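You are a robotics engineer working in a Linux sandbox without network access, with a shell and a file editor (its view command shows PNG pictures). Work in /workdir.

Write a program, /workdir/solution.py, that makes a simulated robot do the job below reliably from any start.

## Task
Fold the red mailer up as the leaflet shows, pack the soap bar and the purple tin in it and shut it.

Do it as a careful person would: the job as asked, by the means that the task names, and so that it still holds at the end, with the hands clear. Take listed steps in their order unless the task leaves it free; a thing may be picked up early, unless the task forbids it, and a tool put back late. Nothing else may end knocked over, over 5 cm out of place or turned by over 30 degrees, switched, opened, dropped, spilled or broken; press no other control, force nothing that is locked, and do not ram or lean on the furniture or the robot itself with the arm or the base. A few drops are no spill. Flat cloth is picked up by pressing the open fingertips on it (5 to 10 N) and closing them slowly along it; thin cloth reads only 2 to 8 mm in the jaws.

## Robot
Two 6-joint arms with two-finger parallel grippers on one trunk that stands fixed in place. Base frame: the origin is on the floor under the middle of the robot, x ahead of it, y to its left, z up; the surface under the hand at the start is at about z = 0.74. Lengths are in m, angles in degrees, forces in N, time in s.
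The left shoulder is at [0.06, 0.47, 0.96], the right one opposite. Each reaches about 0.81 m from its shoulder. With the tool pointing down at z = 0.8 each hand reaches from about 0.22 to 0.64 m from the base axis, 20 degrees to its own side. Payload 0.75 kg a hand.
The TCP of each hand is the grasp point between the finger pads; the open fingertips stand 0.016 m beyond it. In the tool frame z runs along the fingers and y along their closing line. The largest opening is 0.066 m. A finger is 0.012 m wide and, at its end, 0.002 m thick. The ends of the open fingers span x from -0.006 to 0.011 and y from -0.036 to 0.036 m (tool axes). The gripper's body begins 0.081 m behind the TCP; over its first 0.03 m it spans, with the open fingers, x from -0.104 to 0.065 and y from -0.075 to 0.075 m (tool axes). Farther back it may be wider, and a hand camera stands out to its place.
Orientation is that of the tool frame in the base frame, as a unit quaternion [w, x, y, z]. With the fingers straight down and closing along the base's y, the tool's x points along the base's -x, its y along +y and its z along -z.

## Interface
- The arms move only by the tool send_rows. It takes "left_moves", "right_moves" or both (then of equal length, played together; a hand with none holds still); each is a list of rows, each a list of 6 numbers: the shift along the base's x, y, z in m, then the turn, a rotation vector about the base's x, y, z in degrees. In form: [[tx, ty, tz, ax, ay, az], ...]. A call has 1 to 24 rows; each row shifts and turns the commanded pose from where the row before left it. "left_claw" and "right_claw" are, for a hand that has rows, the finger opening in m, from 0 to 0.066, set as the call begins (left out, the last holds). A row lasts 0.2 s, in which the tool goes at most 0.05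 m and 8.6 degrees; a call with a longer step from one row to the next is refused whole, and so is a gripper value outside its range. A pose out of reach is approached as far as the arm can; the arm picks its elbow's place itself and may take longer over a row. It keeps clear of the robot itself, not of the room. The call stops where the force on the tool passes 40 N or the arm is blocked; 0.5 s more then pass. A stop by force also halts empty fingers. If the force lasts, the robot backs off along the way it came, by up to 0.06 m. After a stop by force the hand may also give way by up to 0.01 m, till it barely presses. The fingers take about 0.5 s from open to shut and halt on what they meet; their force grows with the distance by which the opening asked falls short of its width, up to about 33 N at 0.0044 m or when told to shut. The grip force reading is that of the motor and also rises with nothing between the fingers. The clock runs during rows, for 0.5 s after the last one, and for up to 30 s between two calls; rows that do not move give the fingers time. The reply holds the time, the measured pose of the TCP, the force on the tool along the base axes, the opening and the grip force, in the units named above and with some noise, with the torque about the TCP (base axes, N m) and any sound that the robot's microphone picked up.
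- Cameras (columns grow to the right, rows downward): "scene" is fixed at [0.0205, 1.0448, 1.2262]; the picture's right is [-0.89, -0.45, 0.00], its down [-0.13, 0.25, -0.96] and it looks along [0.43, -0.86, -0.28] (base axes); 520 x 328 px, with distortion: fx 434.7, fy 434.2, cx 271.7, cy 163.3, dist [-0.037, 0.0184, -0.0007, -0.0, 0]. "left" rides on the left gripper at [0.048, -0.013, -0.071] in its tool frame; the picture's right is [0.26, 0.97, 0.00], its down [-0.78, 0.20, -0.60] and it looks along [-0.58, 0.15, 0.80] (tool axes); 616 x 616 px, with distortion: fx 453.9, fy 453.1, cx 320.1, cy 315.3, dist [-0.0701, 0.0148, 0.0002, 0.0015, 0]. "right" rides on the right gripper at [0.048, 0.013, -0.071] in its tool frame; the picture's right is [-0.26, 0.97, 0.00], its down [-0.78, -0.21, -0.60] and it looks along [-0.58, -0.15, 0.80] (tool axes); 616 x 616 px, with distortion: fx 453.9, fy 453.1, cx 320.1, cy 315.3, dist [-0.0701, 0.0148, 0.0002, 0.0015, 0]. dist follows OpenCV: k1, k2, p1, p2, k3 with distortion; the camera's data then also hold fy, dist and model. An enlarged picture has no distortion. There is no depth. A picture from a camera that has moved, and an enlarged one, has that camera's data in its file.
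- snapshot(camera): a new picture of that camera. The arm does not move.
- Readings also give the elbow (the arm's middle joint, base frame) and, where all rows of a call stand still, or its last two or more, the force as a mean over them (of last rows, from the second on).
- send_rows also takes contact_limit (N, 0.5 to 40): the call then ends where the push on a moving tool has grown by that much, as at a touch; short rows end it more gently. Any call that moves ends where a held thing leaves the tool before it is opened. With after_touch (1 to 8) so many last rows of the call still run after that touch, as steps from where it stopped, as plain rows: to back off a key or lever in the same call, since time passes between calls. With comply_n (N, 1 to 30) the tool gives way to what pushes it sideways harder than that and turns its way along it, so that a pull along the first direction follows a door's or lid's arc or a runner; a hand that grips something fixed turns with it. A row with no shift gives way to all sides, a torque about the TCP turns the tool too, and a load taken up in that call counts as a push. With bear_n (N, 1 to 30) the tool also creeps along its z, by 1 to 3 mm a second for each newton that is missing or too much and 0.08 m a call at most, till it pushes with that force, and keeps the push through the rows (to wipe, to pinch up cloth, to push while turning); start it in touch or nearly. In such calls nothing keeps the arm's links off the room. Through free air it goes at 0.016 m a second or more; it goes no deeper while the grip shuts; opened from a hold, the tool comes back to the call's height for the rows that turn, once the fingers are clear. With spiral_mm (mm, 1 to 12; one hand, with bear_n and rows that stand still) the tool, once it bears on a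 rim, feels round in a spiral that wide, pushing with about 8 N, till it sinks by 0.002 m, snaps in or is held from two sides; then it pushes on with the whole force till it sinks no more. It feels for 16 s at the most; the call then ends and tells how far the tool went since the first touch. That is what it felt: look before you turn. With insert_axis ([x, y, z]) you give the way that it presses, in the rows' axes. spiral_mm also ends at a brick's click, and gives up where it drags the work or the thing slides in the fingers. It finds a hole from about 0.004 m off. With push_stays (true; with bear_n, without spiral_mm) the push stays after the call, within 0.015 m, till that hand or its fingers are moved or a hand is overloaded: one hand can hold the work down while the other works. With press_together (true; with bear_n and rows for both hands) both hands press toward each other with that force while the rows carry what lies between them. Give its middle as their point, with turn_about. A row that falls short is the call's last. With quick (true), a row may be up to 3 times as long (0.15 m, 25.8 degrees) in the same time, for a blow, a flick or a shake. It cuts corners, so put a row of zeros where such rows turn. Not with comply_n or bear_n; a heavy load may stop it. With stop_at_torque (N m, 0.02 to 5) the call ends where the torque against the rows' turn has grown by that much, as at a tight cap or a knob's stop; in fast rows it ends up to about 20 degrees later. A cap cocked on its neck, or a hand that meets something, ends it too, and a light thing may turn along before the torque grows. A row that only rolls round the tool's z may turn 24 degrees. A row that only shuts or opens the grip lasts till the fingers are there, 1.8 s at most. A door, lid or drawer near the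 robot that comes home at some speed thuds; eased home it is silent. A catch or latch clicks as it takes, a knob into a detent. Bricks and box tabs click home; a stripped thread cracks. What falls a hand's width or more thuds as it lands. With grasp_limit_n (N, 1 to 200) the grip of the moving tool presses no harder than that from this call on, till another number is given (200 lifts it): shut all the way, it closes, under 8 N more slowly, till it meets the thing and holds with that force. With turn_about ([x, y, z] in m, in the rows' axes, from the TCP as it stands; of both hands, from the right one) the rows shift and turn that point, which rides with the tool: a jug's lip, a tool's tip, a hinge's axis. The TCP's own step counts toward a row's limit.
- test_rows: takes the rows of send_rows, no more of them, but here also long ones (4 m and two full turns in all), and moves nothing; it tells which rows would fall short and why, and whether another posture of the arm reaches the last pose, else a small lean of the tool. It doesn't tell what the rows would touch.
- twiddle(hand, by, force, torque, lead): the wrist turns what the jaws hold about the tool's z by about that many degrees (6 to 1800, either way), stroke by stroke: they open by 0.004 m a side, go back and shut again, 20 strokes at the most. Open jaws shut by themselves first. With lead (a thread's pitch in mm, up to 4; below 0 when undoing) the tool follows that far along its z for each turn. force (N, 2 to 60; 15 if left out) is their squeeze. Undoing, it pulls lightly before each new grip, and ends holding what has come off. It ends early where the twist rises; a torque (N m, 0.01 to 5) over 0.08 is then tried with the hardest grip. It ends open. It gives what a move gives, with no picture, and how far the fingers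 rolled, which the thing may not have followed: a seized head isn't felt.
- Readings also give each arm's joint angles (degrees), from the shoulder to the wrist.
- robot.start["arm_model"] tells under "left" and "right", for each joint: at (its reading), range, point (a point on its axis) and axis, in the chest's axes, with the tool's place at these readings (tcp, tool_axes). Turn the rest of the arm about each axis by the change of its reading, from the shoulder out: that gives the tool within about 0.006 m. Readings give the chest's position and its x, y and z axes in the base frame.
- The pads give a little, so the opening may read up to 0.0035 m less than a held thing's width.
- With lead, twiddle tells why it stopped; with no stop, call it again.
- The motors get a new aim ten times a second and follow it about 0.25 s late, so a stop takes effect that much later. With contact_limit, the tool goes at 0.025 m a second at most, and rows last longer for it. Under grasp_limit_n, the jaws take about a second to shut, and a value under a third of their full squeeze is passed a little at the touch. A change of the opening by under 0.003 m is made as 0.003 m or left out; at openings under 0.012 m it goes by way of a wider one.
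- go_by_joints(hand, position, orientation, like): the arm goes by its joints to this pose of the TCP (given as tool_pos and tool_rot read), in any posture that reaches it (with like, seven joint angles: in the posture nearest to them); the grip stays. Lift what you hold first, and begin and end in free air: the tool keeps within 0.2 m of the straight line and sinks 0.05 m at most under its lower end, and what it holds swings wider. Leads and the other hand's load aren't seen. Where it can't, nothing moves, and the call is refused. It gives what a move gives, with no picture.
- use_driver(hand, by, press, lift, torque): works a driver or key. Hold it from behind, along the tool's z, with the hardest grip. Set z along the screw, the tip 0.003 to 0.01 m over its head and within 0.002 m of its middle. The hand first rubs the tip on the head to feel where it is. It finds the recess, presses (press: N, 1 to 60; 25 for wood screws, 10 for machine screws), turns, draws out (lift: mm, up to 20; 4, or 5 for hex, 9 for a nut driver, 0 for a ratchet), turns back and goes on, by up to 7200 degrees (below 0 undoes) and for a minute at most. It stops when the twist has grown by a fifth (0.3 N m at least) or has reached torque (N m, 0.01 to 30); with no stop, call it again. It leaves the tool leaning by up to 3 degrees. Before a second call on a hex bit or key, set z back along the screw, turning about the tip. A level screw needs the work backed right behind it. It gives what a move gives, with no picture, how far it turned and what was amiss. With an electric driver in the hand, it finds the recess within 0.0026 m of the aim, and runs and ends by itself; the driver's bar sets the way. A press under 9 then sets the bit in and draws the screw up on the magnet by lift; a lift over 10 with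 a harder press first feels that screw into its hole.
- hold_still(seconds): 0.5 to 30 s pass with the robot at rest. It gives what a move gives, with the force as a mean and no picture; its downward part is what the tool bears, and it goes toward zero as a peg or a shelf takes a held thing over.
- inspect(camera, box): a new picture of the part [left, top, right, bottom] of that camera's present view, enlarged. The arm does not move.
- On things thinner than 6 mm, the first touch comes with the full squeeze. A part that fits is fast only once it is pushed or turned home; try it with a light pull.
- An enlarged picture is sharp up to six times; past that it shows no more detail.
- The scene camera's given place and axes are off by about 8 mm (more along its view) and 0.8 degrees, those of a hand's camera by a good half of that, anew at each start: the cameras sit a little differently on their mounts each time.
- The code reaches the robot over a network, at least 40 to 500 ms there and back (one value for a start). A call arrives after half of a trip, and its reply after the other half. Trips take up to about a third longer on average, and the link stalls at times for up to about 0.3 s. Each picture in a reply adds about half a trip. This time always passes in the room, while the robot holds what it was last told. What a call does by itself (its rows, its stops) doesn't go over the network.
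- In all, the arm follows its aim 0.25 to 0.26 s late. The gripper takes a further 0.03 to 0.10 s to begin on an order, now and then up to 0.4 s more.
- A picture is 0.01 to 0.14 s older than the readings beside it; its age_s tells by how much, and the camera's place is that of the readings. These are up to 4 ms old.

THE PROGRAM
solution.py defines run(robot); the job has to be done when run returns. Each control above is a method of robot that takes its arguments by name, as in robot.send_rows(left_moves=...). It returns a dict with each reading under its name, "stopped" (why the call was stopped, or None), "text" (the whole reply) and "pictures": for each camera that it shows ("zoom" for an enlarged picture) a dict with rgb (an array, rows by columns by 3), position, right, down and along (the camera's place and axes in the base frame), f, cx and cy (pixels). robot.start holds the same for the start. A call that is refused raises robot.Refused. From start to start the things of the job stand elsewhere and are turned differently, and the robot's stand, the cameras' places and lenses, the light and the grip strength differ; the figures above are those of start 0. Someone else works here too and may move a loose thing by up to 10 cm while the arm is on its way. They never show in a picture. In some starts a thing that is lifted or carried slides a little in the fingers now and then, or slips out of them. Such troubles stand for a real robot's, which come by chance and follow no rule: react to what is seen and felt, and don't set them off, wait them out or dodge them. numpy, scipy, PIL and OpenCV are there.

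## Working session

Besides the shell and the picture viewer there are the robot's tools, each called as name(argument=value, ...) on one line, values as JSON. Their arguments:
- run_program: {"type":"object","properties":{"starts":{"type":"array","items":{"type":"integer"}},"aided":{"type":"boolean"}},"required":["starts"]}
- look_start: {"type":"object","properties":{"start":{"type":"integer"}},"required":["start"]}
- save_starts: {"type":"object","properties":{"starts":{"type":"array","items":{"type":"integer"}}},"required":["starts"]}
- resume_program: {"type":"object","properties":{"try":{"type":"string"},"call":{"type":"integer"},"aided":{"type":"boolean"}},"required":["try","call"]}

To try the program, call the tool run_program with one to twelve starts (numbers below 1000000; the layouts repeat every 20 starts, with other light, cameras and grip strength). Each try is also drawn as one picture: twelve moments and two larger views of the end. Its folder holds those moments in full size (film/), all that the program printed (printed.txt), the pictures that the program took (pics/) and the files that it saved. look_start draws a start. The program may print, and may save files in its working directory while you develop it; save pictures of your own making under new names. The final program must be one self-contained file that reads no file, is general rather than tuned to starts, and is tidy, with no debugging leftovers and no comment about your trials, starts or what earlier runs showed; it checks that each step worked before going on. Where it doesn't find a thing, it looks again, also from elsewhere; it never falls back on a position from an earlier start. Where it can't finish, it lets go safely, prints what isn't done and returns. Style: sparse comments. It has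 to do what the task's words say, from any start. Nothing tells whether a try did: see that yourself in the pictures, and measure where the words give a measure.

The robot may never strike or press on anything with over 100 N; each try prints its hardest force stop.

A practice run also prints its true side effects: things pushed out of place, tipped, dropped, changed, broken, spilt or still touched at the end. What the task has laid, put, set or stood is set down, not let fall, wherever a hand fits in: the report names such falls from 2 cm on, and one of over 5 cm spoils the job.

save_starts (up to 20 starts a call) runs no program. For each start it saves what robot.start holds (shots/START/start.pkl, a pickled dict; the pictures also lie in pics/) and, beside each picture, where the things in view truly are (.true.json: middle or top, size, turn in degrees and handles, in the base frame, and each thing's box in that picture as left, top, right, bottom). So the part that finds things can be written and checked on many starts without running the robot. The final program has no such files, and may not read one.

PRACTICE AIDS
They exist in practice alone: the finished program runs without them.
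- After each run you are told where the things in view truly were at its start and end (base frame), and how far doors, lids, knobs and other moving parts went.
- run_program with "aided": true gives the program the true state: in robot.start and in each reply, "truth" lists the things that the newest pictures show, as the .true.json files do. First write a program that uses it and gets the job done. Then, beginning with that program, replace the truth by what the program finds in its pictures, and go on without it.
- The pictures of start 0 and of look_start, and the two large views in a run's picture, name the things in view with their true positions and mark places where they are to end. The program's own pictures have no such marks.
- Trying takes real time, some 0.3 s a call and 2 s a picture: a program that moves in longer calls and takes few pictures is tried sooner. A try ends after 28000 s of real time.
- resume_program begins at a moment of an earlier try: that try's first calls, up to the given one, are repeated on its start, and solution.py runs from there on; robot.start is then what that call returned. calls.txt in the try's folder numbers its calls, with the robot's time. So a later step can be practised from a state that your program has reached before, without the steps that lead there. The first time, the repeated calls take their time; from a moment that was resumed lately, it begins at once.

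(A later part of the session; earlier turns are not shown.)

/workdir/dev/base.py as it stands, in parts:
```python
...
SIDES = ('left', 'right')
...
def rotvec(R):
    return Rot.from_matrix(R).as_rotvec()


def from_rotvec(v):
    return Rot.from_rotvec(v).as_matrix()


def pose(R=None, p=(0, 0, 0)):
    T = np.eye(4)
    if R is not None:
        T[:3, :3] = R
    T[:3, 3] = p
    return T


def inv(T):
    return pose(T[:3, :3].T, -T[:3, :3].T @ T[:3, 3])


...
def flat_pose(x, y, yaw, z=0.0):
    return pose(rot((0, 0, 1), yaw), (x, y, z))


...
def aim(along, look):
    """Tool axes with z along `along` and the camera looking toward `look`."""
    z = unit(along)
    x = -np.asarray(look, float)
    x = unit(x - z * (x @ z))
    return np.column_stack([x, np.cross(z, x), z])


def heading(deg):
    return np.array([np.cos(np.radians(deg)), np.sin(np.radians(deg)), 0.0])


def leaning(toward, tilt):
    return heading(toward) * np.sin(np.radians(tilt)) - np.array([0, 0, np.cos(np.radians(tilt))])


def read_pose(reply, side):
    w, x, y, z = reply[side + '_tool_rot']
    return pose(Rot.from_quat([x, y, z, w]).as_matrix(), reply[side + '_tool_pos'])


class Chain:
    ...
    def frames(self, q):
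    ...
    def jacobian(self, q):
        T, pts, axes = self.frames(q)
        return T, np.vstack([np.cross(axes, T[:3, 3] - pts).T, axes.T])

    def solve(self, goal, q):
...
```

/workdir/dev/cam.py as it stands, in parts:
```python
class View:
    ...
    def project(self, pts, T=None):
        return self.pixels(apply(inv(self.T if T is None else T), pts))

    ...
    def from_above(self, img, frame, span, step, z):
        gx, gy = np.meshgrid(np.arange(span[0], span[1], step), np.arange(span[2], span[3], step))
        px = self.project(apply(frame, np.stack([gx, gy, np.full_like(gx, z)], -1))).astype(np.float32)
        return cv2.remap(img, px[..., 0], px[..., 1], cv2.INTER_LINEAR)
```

View /workdir/pics/a.png

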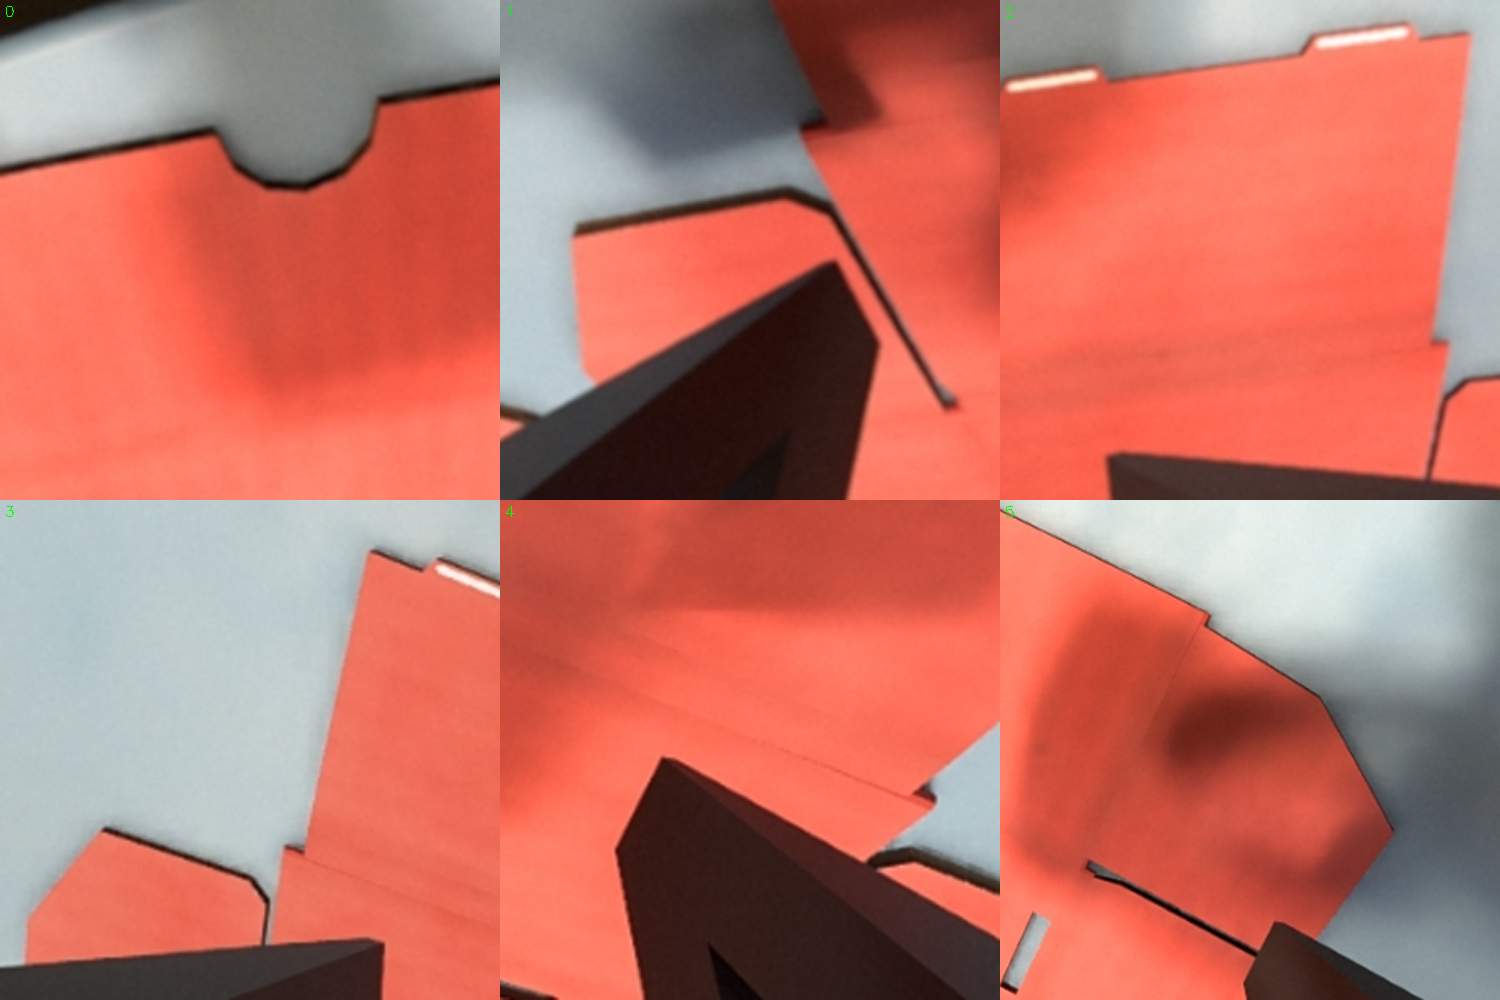

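```bash
cd /workdir; cat > dev/t2.py <<'E'
exec(open('dev/base.py').read()+open('dev/cam.py').read())
import pickle,sys
from scipy import ndimage as ndi
from scipy.optimize import least_squares
sys.path.insert(0,'dev'); from mont import mont
half=[(-98,0),(-99,5),(-103,9),(-108.5,10.5),(-108.5,85.5),(-106.8,85.5),(-105,110),(-91,135),(-60,135),(-56,131),(-56,88),(-54.3,88),(-54.3,143.4),(-50.5,143.4),(-48,202.5),
 (-38,202.5),(-36,205.5),(-21,205.5),(-19,202.5),(19,202.5),(21,205.5),(36,205.5),(38,202.5),(48,202.5),(50.5,143.4),(54.3,143.4),(54.3,88),(56,88),(56,131),(60,135),(91,135),(105,110),(106.8,85.5),(109,85.5),(109,77),(111,77),
 (114,88),(122,100),(137,112),(154,122),(190,122),(205,77),(213.5,77),(213.5,71.5),(241,71.5),(251,69),(258,62),(261,52),(261,0)]
half=np.array(half,float)
def samples(half,step=3):
    P=[];N=[];I=[]
    for s in (1,-1):
        h=half*[1,s]
        for i,(a,b) in enumerate(zip(h[:-1],h[1:])):
            L=np.linalg.norm(b-a)
            if L<5 or (abs(a[0]-b[0])<1 and 53<abs(a[0])<57.5 and L>30): continue
            n=max(1,int(L/step)); t=(np.arange(n)+.5)/n*(L-3)/L+1.5/L
            d=(b-a)/L
            for tt in t: P.append(a+(b-a)*tt); N.append(np.array([-d[1],d[0]])*s); I.append((i,tt,s))
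    return np.c_[np.array(P)/1000,np.full(len(P),0.002)],np.c_[N,np.zeros(len(N))],np.array(I)
def feat(rgb):
    f=cv2.GaussianBlur(rgb.astype(np.float32),(0,0),0.7)
    return np.clip(f[...,0]-f[...,1],0,None), (f[...,0]-f[...,1])/(f[...,0]+20), f.max(-1)
def search(v,F,T,P,N,rng):
    p=v.project(P,T); q=v.project(P+N*0.001,T); a=v.project(P+np.cross(N,[0,0,1])*0.001,T)-p
    n=np.c_[a[:,1],-a[:,0]]; n/=np.linalg.norm(n,axis=1)[:,None]; n*=np.sign(((q-p)*n).sum(1))[:,None]
    s=np.arange(-rng-5,rng+5.01,0.5)
    G=p[:,None]+n[:,None]*s[None,:,None]
    f=[ndi.map_coordinates(x,[G[...,1],G[...,0]],order=1,cval=np.nan) for x in F]
    g=(f[0][:,:-4]-f[0][:,4:])[:,8:-8]
    ins=f[1][:,:-20]; out=f[1][:,20:]; br=f[2][:,20:]
    g=np.nan_to_num(g)*(ins>0.38)*(out<0.2)*(br>75)
    k=g.argmax(1); i=np.arange(len(k)); ok=g[i,k]>15
    kk=np.clip(k,1,g.shape[1]-2); a,b,c=g[i,kk-1],g[i,kk],g[i,kk+1]
    off=s[10:-10][k]+0.5*np.clip(0.5*(a-c)/np.minimum(a-2*b+c,-1e-6),-1,1)
    return ok,p+n*off[:,None],n
def fit(v,B,P,N):
    F=feat(v.rgb); T=inv(B)@v.read
    T0=T.copy()
    for rng in (40,30,20,10,5,3,3):
        ok,m,n=search(v,F,T,P,N,rng)
        def Tx(x): return T0@pose(from_rotvec(x[:3]),x[3:])
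        def res(x): return np.r_[((v.project(P[ok],Tx(x))-m[ok])*n[ok]).sum(1),x[:3]/0.05,x[3:]/0.01]
        D=inv(T0)@T
        s=least_squares(res,np.r_[rotvec(D[:3,:3]),D[:3,3]],loss='cauchy',f_scale=max(rng/6,0.7),x_scale=[.01]*3+[.003]*3)
        T=Tx(s.x)
    return T,ok,m,n,np.median(np.abs(s.fun[:-6]))
if __name__=='__main__':
    L=pickle.load(open('runs/004_start1/log.pkl','rb'))
    B=flat_pose(0.3629,0.002,-7.263,0.74)
    P,N,I=samples(half)
    acc=np.zeros((1800,1800,3));W=np.zeros((1800,1800,1))
    for r in L[1:-2]:
        h=list(r['pictures'])[0]
        v=View(r['pictures'][h])
        T,ok,m,n,e=fit(v,B,P,N)
        v.T=B@T
        tool=read_pose(r,h); true=v.T@inv(v.read)@tool
        print(h[0],ok.sum(),round(e,2),'tcp',np.round((true-tool)[:3,3]*1000,1),'rot',np.round(np.degrees(rotvec(true[:3,:3]@tool[:3,:3].T)),1),'in tool',np.round(tool[:3,:3].T@(true-tool)[:3,3]*1000,1),np.round(np.degrees(rotvec(tool[:3,:3].T@true[:3,:3])),1))
        if ok.sum()>120 and e<0.7:
            im=v.from_above(v.rgb,B,(-0.15,0.3,-0.225,0.225),0.00025,0.002)[:1800,:1800].astype(float)
            fm=v.from_above(cv2.erode((cv2.blur(v.rgb.max(-1),(9,9))>85).astype(np.uint8),np.ones((9,9))),B,(-0.15,0.3,-0.225,0.225),0.00025,0.002)[:1800,:1800,None]
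            gx,gy=np.meshgrid(np.arange(1800)*.00025-.15,np.arange(1800)*.00025-.225)
            d=np.sqrt((gx-T[0,3])**2+(gy-T[1,3])**2+T[2,3]**2); w=(fm*((T[2,3]/d**2)**4)[...,None])
            acc+=im*w;W+=w
    acc[1:]+=acc[1:][::-1].copy();W[1:]+=W[1:][::-1].copy()
    im=(acc/np.maximum(W,1e-9)).astype(np.uint8)[900:,100:1700,::-1].copy()
    for u in range(-120,280,10):
        cv2.line(im,((u+125)*4,0),((u+125)*4,900),(90,90,90),1) if u%50==0 else cv2.line(im,((u+125)*4,0),((u+125)*4,8),(0,0,0),1)
    for u in range(0,220,50): cv2.line(im,(0,u*4),(1600,u*4),(90,90,90),1)
    for a in half: cv2.circle(im,(int((a[0]+125)*4),int(a[1]*4)),2,(255,0,0),-1)
    cv2.imwrite('pics/a.png',im)
E
python3 dev/t2.py
```

```text
Traceback (most recent call last):
  File "/workdir/dev/t2.py", line 58, in <module>
    tool=read_pose(r,h); true=v.T@inv(v.read)@tool
  File "<string>", line 75, in read_pose
KeyError: 'left_tool_rot'
```

View /workdir/pics/a.png

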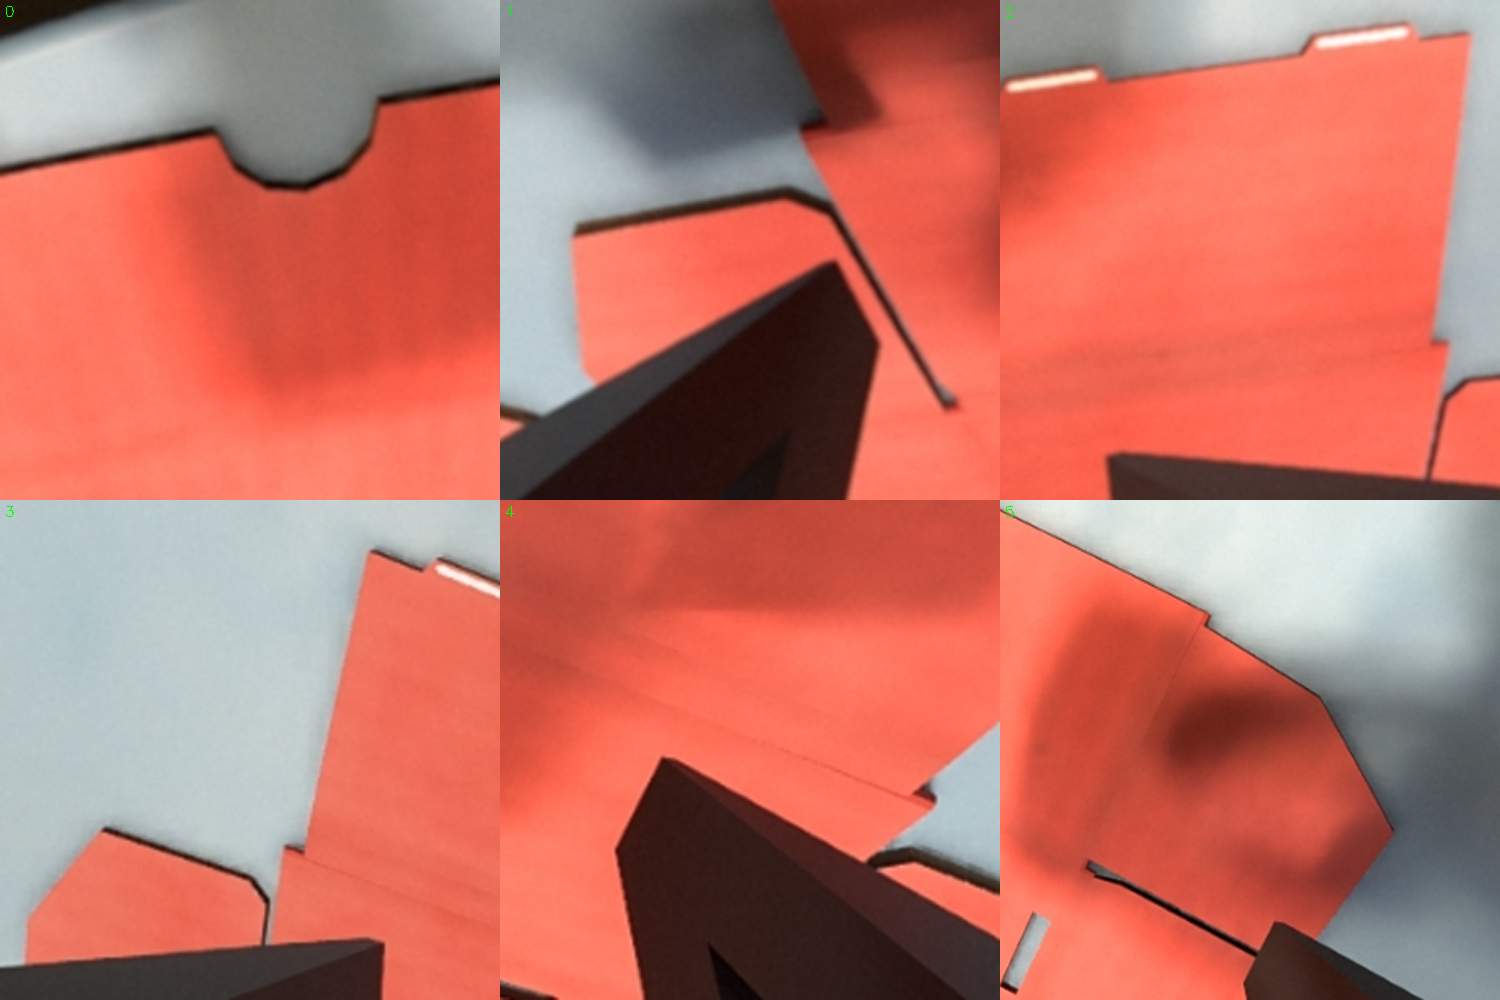

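```bash
cd /workdir; sed -i "s|tool=read_pose(r,h); true|tool=v.read@inv(View(L[0]['pictures'][h]).read)@read_pose(L[0],h); true|" dev/t2.py; python3 dev/t2.py
```

```text
l 337 0.33 tcp [ 5.7 -2.6 -3.8] rot [ 0.5 -1.3  0.2] in tool [-5.4  3.2  3.8] [-1.3 -0.3 -0.2]
l 364 0.3 tcp [ 5.2 -0.6 -3.6] rot [ 0.4 -1.1  0.2] in tool [-4.8  2.1  3.7] [-0.9 -0.8 -0.3]
l 235 0.31 tcp [ 3.   1.3 -3.5] rot [ 0.4 -0.9  0.1] in tool [-2.7  1.8  3.6] [-0.4 -0.9 -0. ]
l 315 0.36 tcp [ 3.5 -4.9 -3.1] rot [ 0.5 -1.2  0.2] in tool [-4.7  3.4  3.5] [-1.2  0.5 -0.2]
l 184 0.3 tcp [ 2.4 -4.7 -1.2] rot [ 0.7 -1.2  0.4] in tool [-4.4  2.2  2.1] [-1.2  0.8 -0.2]
l 223 0.26 tcp [ 3.9 -3.  -2. ] rot [ 0.7 -1.   0.2] in tool [-2.2  3.9  2.8] [-1.   0.7  0.1]
l 194 0.3 tcp [-0.3 -7.1 -1.3] rot [ 0.3 -0.9  0.4] in tool [-5.   3.2  4.1] [-0.5  0.9  0.2]
l 164 0.28 tcp [-0.6 -8.3 -2.4] rot [ 0.2 -0.6  0.2] in tool [-3.9  4.9  5.9] [0.  0.6 0.2]
l 188 0.32 tcp [-1.9 -6.8 -2. ] rot [ 0.1 -0.7  0. ] in tool [-4.   4.2  4.5] [-0.1  0.6  0.4]
l 213 0.26 tcp [ 0.1 -7.7 -1.1] rot [ 0.4 -0.9  0.4] in tool [-5.2  4.   4.3] [-0.4  1.   0.1]
l 195 0.3 tcp [ 2.4  2.8 -4.8] rot [ 0.6 -0.9 -0. ] in tool [-2.3  4.2  3.7] [-0.6 -0.8  0.3]
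l 236 0.18 tcp [ 2.2  1.3 -3.1] rot [ 0.2 -1.  -0.1] in tool [-1.   1.3  3.7] [-0.1 -1.   0.1]
l 270 0.28 tcp [ 6.3 -2.7 -5.6] rot [ 0.6 -1.3  0.2] in tool [-6.4  2.5  5.6] [-1.4 -0.5 -0.2]
r 339 0.3 tcp [-2.8  7.3  3.6] rot [ 0.4 -2.8 -1.2] in tool [-4.4  6.6 -3.5] [ 2.  -2.   1.2]
r 376 0.31 tcp [-3.2  8.6  3.8] rot [ 1.2 -2.1 -1.2] in tool [-1.6  9.1 -3.7] [-0.  -2.4  1.2]
r 235 0.31 tcp [-3.2  8.2  7.2] rot [ 1.4 -1.5 -0.9] in tool [ 2.6  9.2 -6.2] [-1.3 -1.6  0.8]
r 298 0.36 tcp [-4.4  3.   4.8] rot [ 0.3 -3.  -1.3] in tool [-3.4  4.4 -4.5] [ 3.1 -0.3  1.1]
r 149 0.26 tcp [-4.1  4.7  4.5] rot [ 0.9 -2.4 -1.1] in tool [-5.3  3.9 -3.9] [ 2.5 -0.9  0.7]
r 227 0.27 tcp [-4.1 -2.5  4.7] rot [-0.3 -2.7 -1.7] in tool [ 0.8  4.3 -5.1] [3.1 0.3 0.7]
r 173 0.31 tcp [-5.  -0.4  4.5] rot [ 1.1 -2.1 -1.4] in tool [-3.9  1.7 -5.2] [2.5 1.  0.6]
r 143 0.17 tcp [-7.3 -0.3  6.6] rot [ 1.2 -2.3 -1.6] in tool [-6.2 -1.1 -7.6] [1.9 2.4 0.5]
r 177 0.24 tcp [-5.2 -3.   5.8] rot [ 1.6 -2.1 -1.2] in tool [-3.3  0.2 -7.7] [1.9 2.2 0.4]
r 193 0.26 tcp [-4.6 -1.1  4.1] rot [ 1.  -2.2 -1.6] in tool [-3.1  2.  -5. ] [2.5 1.3 0.7]
r 180 0.36 tcp [-1.6  2.4  7.7] rot [ 0.4 -1.9 -1. ] in tool [ 1.5  5.  -6.4] [-0.4 -2.1  0.3]
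r 272 0.24 tcp [-9.2 10.8  5. ] rot [ 2.1 -0.7  0.1] in tool [ 6.9 10.9 -7.8] [-2.  -0.8  0.6]
r 239 0.29 tcp [-3.   9.1  2. ] rot [-0.3 -3.3 -1.3] in tool [-4.2  8.6 -2. ] [ 2.5 -2.1  1.3]/workdir/dev/t2.py:26: RuntimeWarning: invalid value encountered in divide
  n=np.c_[a[:,1],-a[:,0]]; n/=np.linalg.norm(n,axis=1)[:,None]; n*=np.sign(((q-p)*n).sum(1))[:,None]
```

View /workdir/pics/a.png

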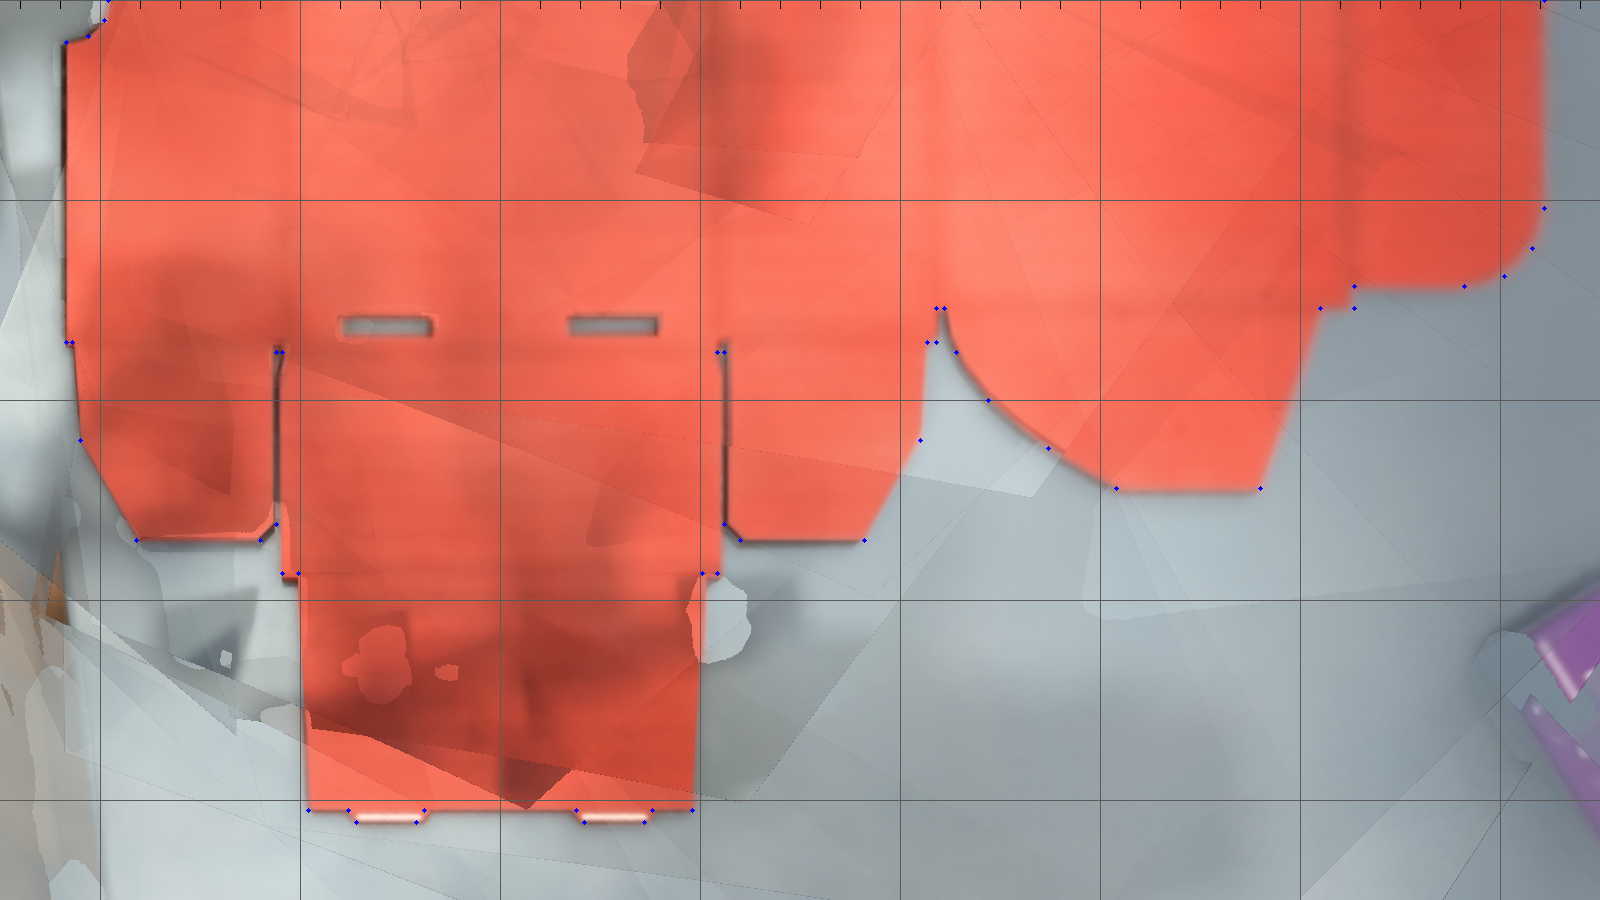

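```bash
cd /workdir; cat > dev/t3.py <<'E'
src=open('dev/t2.py').read().split("if __name__")[0]
exec(src)
import warnings; warnings.simplefilter('ignore')
L=pickle.load(open(sys.argv[1]+'/log.pkl','rb'))
st=int(sys.argv[1].split('start')[1].strip('/'))%20
tp=np.load('dev/true_poses.npy')[st]
B=flat_pose(tp[0],tp[1],np.degrees(tp[2]),0.74)
P,N,I=samples(half)
np.set_printoptions(suppress=True,linewidth=200)
for side in SIDES:
    ch=Chain(L[0],side); C=inv(read_pose(L[0],side))@View(L[0]['pictures'][side]).read
    D=[]; q=np.array([33,-18,120,0,78,-12.])
    for r in L[1:-2]:
        if side not in r['pictures']: continue
        v=View(r['pictures'][side]); T,ok,m,n,e=fit(v,B,P,N)
        tool=v.read@inv(C); q,err=ch.solve(tool,q)
        J=np.array([((v.project(P[ok],T@pose(from_rotvec(d[:3]),d[3:]))-v.project(P[ok],T))*n[ok]).sum(1)/1e-5 for d in np.eye(6)*1e-5]).T
        cov=np.linalg.inv(J.T@J)*(1.5**2)+np.diag([1e-3]*3+[2e-4]*3)**2
        Wt=np.linalg.cholesky(np.linalg.inv(cov)).T
        F,pts,axes=ch.frames(q)
        masses=[(0.8,(pts[1]+pts[2])/2,1),(0.4,(pts[2]+pts[3])/2,2),(0.4,(pts[3]+pts[4])/2,3),(0.9,pts[4]+0.09*F[:3,2],4)]
        tau=np.array([sum(np.cross(c-pts[j],[0,0,-9.8*m_])@axes[j] for m_,c,k in masses if k>=j) for j in range(6)])
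        D.append((q.copy(),tau,B@T,Wt,tool@inv(F)))
    for name,sd in [('off+cam',[3]*6+[1e-4]*6+[.5]*3+[4]*3+[1e-4]*6+[1e-4]*6),('+sag',[3]*6+[1]*6+[.5]*3+[4]*3+[1e-4]*6+[1e-4]*6),('+base',[3]*6+[1]*6+[.5]*3+[4]*3+[.1,.1,.1,1,1,1]+[1e-4]*6),('+gain',[3]*6+[1]*6+[.5]*3+[4]*3+[1e-4]*6+[1]*6),('+all',[3]*6+[1]*6+[.5]*3+[4]*3+[1,1,1,5,5,5]+[1]*6)]:
        sd=np.array(sd)
        def errs(x):
            o=[]
            for q,tau,T,Wt,fix in D:
                M=pose(from_rotvec(np.radians(x[18:21])),x[21:24]/1000)@fix@ch.frames(q+x[:6]+x[6:12]*tau+x[24:30]*np.radians(q-[45,15,95,0,55,0]))[0]@C@pose(from_rotvec(np.radians(x[12:15])),x[15:18]/1000)
                E=inv(T)@M; o.append((Wt@np.r_[rotvec(E[:3,:3]),E[:3,3]],((M@inv(C))-(T@inv(C)))[:3,3]*1000))
            return o
        s=least_squares(lambda y:np.r_[np.concatenate([e[0] for e in errs(y*sd)]),y],np.zeros(30))
        x=s.x*sd; e=np.array([e[1] for e in errs(x)])
        print(side,name,round(s.cost,1),'tcp rms',e.std(0).round(2),'off',x[:6].round(1),'sag',x[6:12].round(2),'cam',x[12:18].round(1),x[18:].round(1) if name=='+all' else '')
    print(np.array([d[1] for d in D])[:3].round(2))
E
python3 dev/t3.py runs/004_start1
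```

```text
left off+cam 129.3 tcp rms [0.89 1.06 1.11] off [ 0.4  0.4  0.1 -0.9 -0.9  0.8] sag [ 0.  0.  0. -0. -0.  0.] cam [0.  0.3 0.2 2.  2.8 2.3] 
left +sag 106.5 tcp rms [0.86 1.05 1.31] off [ 0.4  0.1 -0.4 -0.9 -0.9  0.8] sag [ 0.    0.04  0.15 -0.4  -0.77  0.  ] cam [0.  0.3 0.1 2.1 3.4 1.8] 
left +base 50.5 tcp rms [0.72 0.64 1.12] off [ 0.   0.2  0.1 -0.8 -0.9  0.6] sag [ 0.    0.02  0.09 -0.01 -0.24 -0.  ] cam [-0.1  0.2  0.1  3.   2.4  2.5] 
left +gain 76.5 tcp rms [0.73 0.92 1.46] off [ 0.6  0.6 -0.7 -1.  -1.1  0.9] sag [-0.    0.01  0.23 -1.18 -1.02 -0.  ] cam [0.  0.3 0.1 2.5 3.5 0.1] 
left +all 27.1 tcp rms [0.67 0.58 1.08] off [-0.4  0.2  0.4 -0.8 -0.8  0.7] sag [-0.    0.06 -0.03 -0.36 -0.34 -0.  ] cam [-0.   0.2  0.1  3.   2.8  1.4] [ 0.  -0.6 -0.8  2.5 -1.2 -2.1 -0.3 -0.5 -0.3 -0.2 -0.1 -0.1]
[[ 0.    4.2   3.93  0.01  0.    0.  ]
 [ 0.    6.04  3.91  0.01 -0.01  0.  ]
 [ 0.    7.32  3.91  0.01  0.12  0.  ]]
right off+cam 126.0 tcp rms [1.22 1.39 0.73] off [ 0.8 -0.4  1.3 -1.1 -3.2  2.2] sag [-0.  0.  0.  0.  0.  0.] cam [ 0.1 -0.4 -0.3  5.1  2.8 -7.6] 
right +sag 110.0 tcp rms [1.15 1.38 0.88] off [ 0.8 -0.8  1.1 -1.1 -3.2  2.2] sag [-0.    0.04  0.06  0.43 -0.18  0.  ] cam [ 0.1 -0.4 -0.3  5.1  2.7 -7.2] 
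right +base 62.3 tcp rms [0.85 1.11 0.83] off [ 0.4 -0.2  1.  -1.  -3.1  1.8] sag [-0.    0.    0.01  0.42  0.27  0.  ] cam [ 0.1 -0.3 -0.2  4.   3.2 -6.7] 
right +gain 99.5 tcp rms [1.24 1.28 0.99] off [ 0.9 -0.8  1.4 -1.2 -3.3  2.3] sag [-0.    0.07 -0.02 -0.32 -0.04 -0.  ] cam [ 0.1 -0.4 -0.3  4.8  2.7 -8.1] 
right +all 44.9 tcp rms [0.85 1.01 0.96] off [ 0.3 -0.6  1.6 -1.1 -3.   1.6] sag [-0.    0.12 -0.27 -0.28  0.52  0.  ] cam [ 0.2 -0.3 -0.3  3.7  4.3 -7.5] [ 0.1 -0.3 -0.1 -0.7  3.6 -1.4 -0.2 -0.9 -0.4 -0.4  0.1 -0.1]
[[ 0.    4.23  3.93 -0.01 -0.    0.  ]
 [ 0.    6.02  3.93 -0.01  0.01  0.  ]
 [ 0.    7.26  3.92  0.    0.14  0.  ]]
```

```bash
cd /workdir; cat > dev/t4.py <<'E'
exec(open('dev/base.py').read())
import pickle,re
np.set_printoptions(suppress=True,linewidth=200,precision=2)
st=pickle.load(open('shots/1/start.pkl','rb'))
ch={h:Chain(st,h) for h in SIDES}; prev={h:ch[h].at for h in SIDES}
for l in list(open('runs/004_start1/printed.txt'))[:28]:
    h=l.split()[0]; a=[np.array(x.replace(',',' ').split(),float) for x in re.findall(r'\[([^\]]+)\]',l)[:4]]
    q=a[3][[0,1,3,4,5,6]]; T,J=ch[h].jacobian(q)
    d=np.degrees(np.linalg.solve(J,np.r_[a[0]/1000,np.radians(a[1])]))
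    print(h[0],'moved',np.round(q-prev[h]),'err',d); prev[h]=q
E
python3 dev/t4.py
```

```text
l moved [ 77. -21.  33.  -0. -14.  32.] err [ 0.33 -1.42  0.67 -0.51  0.72  0.63]
r moved [-21. -36.  47.   1. -11. -66.] err [-0.63  0.96 -1.2   1.05  1.36 -0.83]
l moved [ 12.  10. -10.   0.  -1.   2.] err [ 0.11 -0.82  0.39 -0.43  0.43  0.29]
l moved [ 17.  17. -17.  -0.   0.  42.] err [ 0.4  -0.44  0.24 -0.88  0.77  0.48]
l moved [ -1.  13.  -7.  -0. -15.  30.] err [ 0.71 -0.12 -0.09 -1.14  1.76  0.86]
l moved [ -25.   -2.    5.    4.    2. -117.] err [ 0.05  0.85  1.12  0.26 -0.28 -0.06]
l moved [ 14.  10.  -5.  -0. -12.  13.] err [-0.   -0.88  1.32  0.02 -0.3  -0.02]
l moved [-10.  -3.  23.  26. -19. -31.] err [ 0.18  1.22  0.74  0.66 -0.41 -0.36]
l moved [  7.  -1. -20. -16.   2. -21.] err [-0.16 -0.17  1.03  0.97 -0.15 -0.26]
l moved [  3.   1. -11.  -2.   4. -20.] err [-0.53 -0.39  0.98  1.98  0.29 -1.65]
l moved [  0.  10.   7.   6. -17. -15.] err [-0.23 -0.83  0.57  1.56  0.57 -1.3 ]
l moved [ -8. -19.   8.  -2.  18.  30.] err [ 0.04  1.69  0.02  0.82 -0.05 -1.02]
l moved [ 10.   4.  16.   6.  -7. 135.] err [ 0.63 -0.93 -0.37 -3.15  1.22  3.13]
l moved [ 24.  16. -27. -44.  24.  53.] err [ 0.48 -0.26  0.37 -0.51  1.27  0.86]
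l moved [ -43.  -54.   36.   24.   21. -101.] err [ 0.64 -0.03  0.35 -0.59  0.43  0.87]
r moved [12.  8. -8.  0. -0.  2.] err [-0.85 -0.89 -0.2   1.    1.27 -0.93]
r moved [ 17.  17. -16.  -0.  -1.  42.] err [-0.27 -0.98  0.48  0.52  0.21 -0.68]
r moved [ -1.  13.  -6.  -0. -17.  30.] err [ 0.2  -0.95  1.06  0.04 -0.12 -0.21]
r moved [ -25.   -1.    2.    4.    6. -116.] err [-0.28  1.32 -0.66  1.24  1.86 -0.72]
r moved [ 14.  10.  -4.   0. -12.  13.] err [-0.76 -0.5  -0.07  1.82  2.04 -1.59]
r moved [-10.  -3.  23.  24. -18. -29.] err [-0.31  1.3  -0.63  0.22  2.4  -0.52]
r moved [  7.  -0. -21. -16.   2. -21.] err [-0.45  0.47 -1.13  0.96  3.22 -0.84]
r moved [  4.   1. -11.  -4.   4. -18.] err [-0.28  0.36 -1.54  0.15  3.21  0.26]
r moved [  0.   9.   8.   5. -17. -15.] err [-0.14 -0.22 -1.52 -0.59  3.59  0.69]
r moved [ -8. -19.   8.   0.  18.  28.] err [-0.1   2.46 -2.06  0.38  3.   -0.64]
r moved [  9.   2.  19.   9. -11. 132.] err [ 0.18 -1.54  0.51 -0.51 -0.03  0.44]
r moved [ 24.  15. -26. -47.  23.  55.] err [-0.01 -1.38  1.76 -0.46 -0.83  0.24]
r moved [ -43.  -52.   33.   25.   24. -101.] err [-0.41  0.67 -0.52  0.77  1.26 -0.26]
```

```bash
cd /workdir; cat > dev/exp2.py <<'E'
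import pickle, time
LOG=[]
def run(robot):
    rng=np.random.default_rng(0)
    cmd={h:read_pose(robot.start,h) for h in SIDES}
    def go(G,rest):
        n=1;d={}
        for h,T in G.items():
            d[h]=np.r_[T[:3,3]-cmd[h][:3,3],np.degrees(rotvec(T[:3,:3]@cmd[h][:3,:3].T))]
            n=int(max(n,np.ceil(np.linalg.norm(d[h][:3])/0.03),np.ceil(np.linalg.norm(d[h][3:])/8)))
        r=robot.send_rows(**{h+'_moves':[list(d[h]/n)]*n+[[0]*6]*rest for h in G})
        cmd.update(G)
        LOG.append((dict(cmd),rest,{k:v for k,v in r.items() if k not in('pictures','truth','text')}))
    for i in range(30):
        G={}
        for h,s in (('left',1),('right',-1)):
            G[h]=pose(aim(leaning(-s*rng.uniform(20,100),rng.uniform(5,35)),heading(-s*rng.uniform(10,110))),(rng.uniform(.28,.42),s*rng.uniform(.11,.2),rng.uniform(.81,.9)))
        go(G,0); go(G,0)
        for k in range(3):
            G={h:pose(T[:3,:3],T[:3,3]+rng.normal(size=3)*[.003,.008,.012][k]) for h,T in G.items()}
            for h in G: G[h][2,3]=max(G[h][2,3],0.8)
            go(G,0)
    pickle.dump((robot.start['arm_model'],LOG),open('log.pkl','wb'))
E
cat dev/base.py dev/exp2.py > solution.py
```

```text
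(no output)
```

run_program(starts=[1,6])

```text
start 1: the program ran to its end; ended at 159 s after 150 calls; force stops 0; side effects: none; picture: runs/005_start1/film.png
truly, at the start (base frame, m): red mailer middle [0.363, 0.002, 0.741], turned -97.0 degrees; soap bar middle [0.655, 0.265, 0.749], turned -63.0 degrees; red mailer inside top [0.367, 0.001, 0.743], turned -97.0 degrees; purple tin middle [0.62, -0.215, 0.749], turned 115.0 degrees; red mailer right outer wall middle [0.348, -0.113, 0.741], turned to -0.0 degrees (shut 90.0, open 0.0); red mailer right wall top middle [0.345, -0.144, 0.741], turned to 0.0 degrees (shut 90.0, open 0.0); red mailer right front ear middle [0.27, -0.096, 0.741], turned to -0.0 degrees (shut 90.0, open 0.0); red mailer right inner wall middle [0.341, -0.174, 0.741], turned to 0.0 degrees (shut 90.0, open 0.0); red mailer right back ear middle [0.429, -0.116, 0.741], turned to 0.0 degrees (shut 90.0, open 0.0); red mailer front wall middle [0.282, 0.012, 0.741], turned to 0.0 degrees (shut 90.0, open 0.0); red mailer back wall middle [0.444, -0.008, 0.741], turned to -0.0 degrees (shut 90.0, open 0.0); red mailer right lid wing middle [0.512, -0.115, 0.741], turned to 0.0 degrees (shut 90.0, open 0.0); red mailer lid middle [0.523, -0.018, 0.741], turned to -0.0 degrees (shut 90.0, open 0.0); red mailer left outer wall middle [0.378, 0.117, 0.741], turned to -0.0 degrees (shut 90.0, open 0.0); red mailer left front ear middle [0.297, 0.12, 0.741], turned to -0.0 degrees (shut 90.0, open 0.0); red mailer left back ear middle [0.456, 0.1, 0.741], turned to 0.0 degrees (shut 90.0, open 0.0)
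truly, at the end (base frame, m): red mailer middle [0.363, 0.002, 0.741], turned -97.0 degrees; soap bar middle [0.655, 0.265, 0.749], turned -63.0 degrees; red mailer inside top [0.367, 0.001, 0.743], turned -97.0 degrees; purple tin middle [0.62, -0.215, 0.749], turned 115.0 degrees; red mailer left wall top middle [0.382, 0.148, 0.741], turned to 0.0 degrees (shut 90.0, open 0.0); red mailer left inner wall middle [0.385, 0.178, 0.741], turned to 0.0 degrees (shut 90.0, open 0.0); red mailer left outer wall middle [0.378, 0.117, 0.741], turned to -0.0 degrees (shut 90.0, open 0.0); red mailer right wall top middle [0.345, -0.144, 0.741], turned to 0.0 degrees (shut 90.0, open 0.0); red mailer right inner wall middle [0.341, -0.174, 0.741], turned to 0.0 degrees (shut 90.0, open 0.0); red mailer left back ear middle [0.456, 0.1, 0.741], turned to 0.0 degrees (shut 90.0, open 0.0); red mailer right outer wall middle [0.348, -0.113, 0.741], turned to -0.0 degrees (shut 90.0, open 0.0); red mailer right front ear middle [0.27, -0.096, 0.741], turned to -0.0 degrees (shut 90.0, open 0.0); red mailer left front ear middle [0.297, 0.12, 0.741], turned to -0.0 degrees (shut 90.0, open 0.0); red mailer right back ear middle [0.429, -0.116, 0.741], turned to 0.0 degrees (shut 90.0, open 0.0); red mailer left lid wing middle [0.536, 0.078, 0.741], turned to 0.0 degrees (shut 90.0, open 0.0); red mailer back wall middle [0.444, -0.008, 0.741], turned to -0.0 degrees (shut 90.0, open 0.0)
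truly, parts that move: red mailer right outer wall turns from 90 (shut) to 0 (open) degrees: -0 at the start, -0 to -0 on the way, -0 at the end; red mailer right wall top turns from 90 (shut) to 0 (open) degrees: 0 at the start, 0 to 0 on the way, 0 at the end; red mailer right front ear turns from 90 (shut) to 0 (open) degrees: -0 at the start, -0 to -0 on the way, -0 at the end; red mailer right inner wall turns from 90 (shut) to 0 (open) degrees: 0 at the start, 0 to 0 on the way, 0 at the end; red mailer right back ear turns from 90 (shut) to 0 (open) degrees: 0 at the start, 0 to 0 on the way, 0 at the end; red mailer front wall turns from 90 (shut) to 0 (open) degrees: 0 at the start, 0 to 0 on the way, 0 at the end; red mailer back wall turns from 90 (shut) to 0 (open) degrees: -0 at the start, -0 to -0 on the way, -0 at the end; red mailer right lid wing turns from 90 (shut) to 0 (open) degrees: 0 at the start, 0 to 0 on the way, 0 at the end

start 6: the program ran to its end; ended at 176 s after 150 calls; force stops 0; side effects: none; picture: runs/005_start6/film.png
truly, at the start (base frame, m): red mailer middle [0.398, 0.102, 0.741], turned -117.0 degrees; soap bar middle [0.57, 0.239, 0.749], turned 109.0 degrees; red mailer inside top [0.402, 0.1, 0.743], turned -117.0 degrees; purple tin middle [0.5, -0.25, 0.749], turned -28.0 degrees; red mailer left front ear middle [0.376, 0.235, 0.741], turned to -0.0 degrees (shut 90.0, open 0.0); red mailer right inner wall middle [0.318, -0.056, 0.741], turned to 0.0 degrees (shut 90.0, open 0.0); red mailer right wall top middle [0.332, -0.029, 0.741], turned to 0.0 degrees (shut 90.0, open 0.0); red mailer left wall top middle [0.465, 0.233, 0.741], turned to 0.0 degrees (shut 90.0, open 0.0);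 red mailer left inner wall middle [0.479, 0.26, 0.741], turned to 0.0 degrees (shut 90.0, open 0.0); red mailer right outer wall middle [0.346, -0.001, 0.741], turned to -0.0 degrees (shut 90.0, open 0.0); red mailer left outer wall middle [0.451, 0.205, 0.741], turned to -0.0 degrees (shut 90.0, open 0.0); red mailer right back ear middle [0.42, -0.031, 0.741], turned to 0.0 degrees (shut 90.0, open 0.0); red mailer right front ear middle [0.278, 0.042, 0.741], turned to -0.0 degrees (shut 90.0, open 0.0); red mailer front wall middle [0.326, 0.139, 0.741], turned to 0.0 degrees (shut 90.0, open 0.0); red mailer right lid wing middle [0.499, -0.058, 0.741], turned to 0.0 degrees (shut 90.0, open 0.0); red mailer left back ear middle [0.519, 0.162, 0.741], turned to 0.0 degrees (shut 90.0, open 0.0)
truly, at the end (base frame, m): red mailer middle [0.398, 0.102, 0.741], turned -117.0 degrees; soap bar middle [0.57, 0.239, 0.749], turned 109.0 degrees; red mailer inside top [0.402, 0.1, 0.743], turned -117.0 degrees; purple tin middle [0.5, -0.25, 0.749], turned -28.0 degrees; red mailer front wall middle [0.326, 0.139, 0.741], turned to 0.0 degrees (shut 90.0, open 0.0); red mailer left outer wall middle [0.451, 0.205, 0.741], turned to -0.0 degrees (shut 90.0, open 0.0); red mailer left front ear middle [0.376, 0.235, 0.741], turned to -0.0 degrees (shut 90.0, open 0.0); red mailer left wall top middle [0.465, 0.233, 0.741], turned to 0.0 degrees (shut 90.0, open 0.0); red mailer back wall middle [0.471, 0.065, 0.741], turned to -0.0 degrees (shut 90.0, open 0.0); red mailer right inner wall middle [0.318, -0.056, 0.741], turned to 0.0 degrees (shut 90.0, open 0.0); red mailer left back ear middle [0.519, 0.162, 0.741], turned to 0.0 degrees (shut 90.0, open 0.0);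 red mailer right wall top middle [0.332, -0.029, 0.741], turned to 0.0 degrees (shut 90.0, open 0.0); red mailer left inner wall middle [0.479, 0.26, 0.741], turned to 0.0 degrees (shut 90.0, open 0.0); red mailer right outer wall middle [0.346, -0.001, 0.741], turned to -0.0 degrees (shut 90.0, open 0.0); red mailer right front ear middle [0.278, 0.042, 0.741], turned to -0.0 degrees (shut 90.0, open 0.0); red mailer right back ear middle [0.42, -0.031, 0.741], turned to 0.0 degrees (shut 90.0, open 0.0)
truly, parts that move: red mailer left front ear turns from 90 (shut) to 0 (open) degrees: -0 at the start, -0 to -0 on the way, -0 at the end; red mailer right inner wall turns from 90 (shut) to 0 (open) degrees: 0 at the start, 0 to 0 on the way, 0 at the end; red mailer right wall top turns from 90 (shut) to 0 (open) degrees: 0 at the start, 0 to 0 on the way, 0 at the end; red mailer left wall top turns from 90 (shut) to 0 (open) degrees: 0 at the start, 0 to 0 on the way, 0 at the end; red mailer left inner wall turns from 90 (shut) to 0 (open) degrees: 0 at the start, 0 to 0 on the way, 0 at the end; red mailer right outer wall turns from 90 (shut) to 0 (open) degrees: -0 at the start, -0 to -0 on the way, -0 at the end; red mailer left outer wall turns from 90 (shut) to 0 (open) degrees: -0 at the start, -0 to -0 on the way, -0 at the end; red mailer right back ear turns from 90 (shut) to 0 (open) degrees: 0 at the start, 0 to 0 on the way, 0 at the end
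```

```bash
cd /workdir; cat > dev/t5.py <<'E'
exec(open('dev/base.py').read())
import pickle,re
from scipy.optimize import least_squares
np.set_printoptions(suppress=True,linewidth=200,precision=2)
for run in (1,6):
  st=pickle.load(open(f'shots/{run}/start.pkl','rb'))
  _,L=pickle.load(open(f'runs/005_start{run}/log.pkl','rb'))
  for h in SIDES:
    ch=Chain(st,h); Q=np.array([np.array(r[h+'_joint angles'])[ch.keep] for _,_,r in L])
    print(run,h,'reach',sum(any('out of reach' in k for k in r) for _,_,r in L))
    FJ=[ch.jacobian(q) for q in Q]; RD=[read_pose(r,h) for _,_,r in L]
    print(' fk-read',np.abs(np.array([(f[0]-t)[:3,3] for f,t in zip(FJ,RD)])).max(0)*1000)
    def jerr(x):
        E=[]
        for (c,_,r),(F,J),T in zip(L,FJ,RD):
            C=c[h]@pose(from_rotvec(np.radians(x[:3]))); C[:3,3]+=x[3:6]/1000
            E.append(np.degrees(np.linalg.solve(J,np.r_[(T-C)[:3,3],rotvec(T[:3,:3]@C[:3,:3].T)])))
        return np.array(E)
    E0=jerr(np.zeros(6)); QC=Q-E0
    def model(x):
        out=[];s=np.zeros(6);prev=ch.at
        for qc in QC:
            s=np.clip(s-(qc-prev),-x[6:12],x[6:12]); prev=qc; out.append(s+x[12:18])
        return np.array(out)
    s=least_squares(lambda x:np.r_[(jerr(x)-model(x)).ravel(),x[:3]*.1,x[3:6]*.05],np.r_[np.zeros(6),np.ones(6)*.4,np.zeros(6)])
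    r=s.fun[:-6].reshape(-1,6)
    print(' rot0',s.x[:3],'p0',s.x[3:6],'fric',s.x[6:12],'bias',s.x[12:],'res',r.std(0),'startrot',np.degrees(rotvec(read_pose(st,h)[:3,:3].T@np.diag([-1,1,-1]))))
    c=np.array([(J@np.radians(e))[:3]*1000 for (F,J),e in zip(FJ,r)]); print(' cart res',c.std(0))
    if run==1 and h=='right': print(np.c_[np.diff(QC,axis=0)[:15],jerr(s.x)[1:16]])
E
python3 dev/t5.py
```

```text
1 left reach 0
 fk-read [0.63 0.92 0.79]
 rot0 [-0.68 -0.64 -0.5 ] p0 [0.75 1.71 6.12] fric [0.14 0.97 0.42 0.21 0.29 0.2 ] bias [ 0.31  1.1   0.26 -0.05 -0.05 -0.15] res [0.18 0.28 0.27 0.35 0.27 0.45] startrot [-1.37 -1.6   0.  ]
 cart res [0.96 1.36 1.69]
1 right reach 0
 fk-read [0.81 0.77 0.92]
 rot0 [-0.78 -0.82  0.09] p0 [ 2.89 -0.03  9.01] fric [0.18 1.01 0.46 0.24 0.34 0.23] bias [ 0.23  0.79  0.66  0.07 -0.01  0.1 ] res [0.12 0.19 0.24 0.36 0.24 0.41] startrot [-0.46 -0.34  0.  ]
 cart res [0.96 1.01 1.27]
[[  0.1   -0.09   0.05  -0.3   -0.14   0.32   0.1   -0.04   0.31   0.17   0.57  -0.35]
 [ -0.14  -0.2    0.63   0.87  -0.16  -1.01   0.15   0.17   0.18  -0.17   0.52   0.02]
 [ -1.51   0.44  -1.6   -0.97   1.48  -0.16   0.24  -0.1    1.21   0.32  -0.18  -0.16]
 [  0.16  -1.94   2.86   1.12  -0.86  -1.13   0.     1.9    0.21  -0.1    0.45  -0.19]
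 [ 14.38 -10.46  13.51   1.08 -14.75 -34.39   0.01   1.65   0.62   0.89   0.02  -0.52]
 [ -0.08  -0.04  -0.03   0.26   0.    -0.3    0.08   1.59   0.66   0.64   0.01  -0.63]
 [  0.74  -0.62  -0.83  -5.46   0.98   6.16   0.05   1.79   1.28   0.9   -0.57  -0.88]
 [  1.17  -1.74   1.23  -3.36  -0.04   4.37   0.11   1.71   0.57   0.6   -0.53  -0.48]
 [ -2.91   0.68   1.37  10.69  -0.59 -13.3    0.61   1.04   0.43  -0.19   0.01   0.11]
 [ 14.25 -10.37   1.16 -79.66   9.73 145.54   0.05   1.58   1.09   0.83  -0.25  -0.73]
 [ -0.04   0.04   0.01   0.28   0.02  -0.29   0.19   1.54   1.07  -0.02  -0.15   0.24]
 [  0.39  -1.07   0.55   0.54   0.62  -0.08   0.21   1.59   0.55  -0.39  -0.27   0.35]
 [  0.76   0.45   1.71  -4.42  -1.34   5.11   0.16   1.1    0.3    0.41   0.25  -0.1 ]
 [ -3.92  -2.82  -1.72  10.64   1.95 -14.02   0.9    1.5    1.36  -1.06  -0.37   1.29]
 [-19.18   8.52  -8.72  68.52  17.88 -77.72   0.52  -0.57   1.57   0.03  -0.72   0.15]]
6 left reach 0
 fk-read [0.74 0.73 0.75]
 rot0 [ 0.38 -0.98  5.34] p0 [2.31 2.02 6.98] fric [0.18 0.98 0.52 0.23 0.24 0.26] bias [ 0.18  1.26  0.14  0.19 -0.03  5.3 ] res [0.22 0.31 0.28 0.45 0.24 0.52] startrot [ 0.34 -0.57  0.  ]
 cart res [1.12 1.5  1.98]
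6 right reach 0
 fk-read [0.58 0.69 0.82]
 rot0 [-1.04 -0.76  4.7 ] p0 [3.62 3.09 9.54] fric [0.14 0.96 0.54 0.18 0.37 0.27] bias [ 0.03  0.57  0.79 -0.14  0.15 -4.51] res [0.17 0.24 0.31 0.37 0.33 0.44] startrot [-0.57 -0.34  0.11]
 cart res [1.32 1.29 1.82]
```

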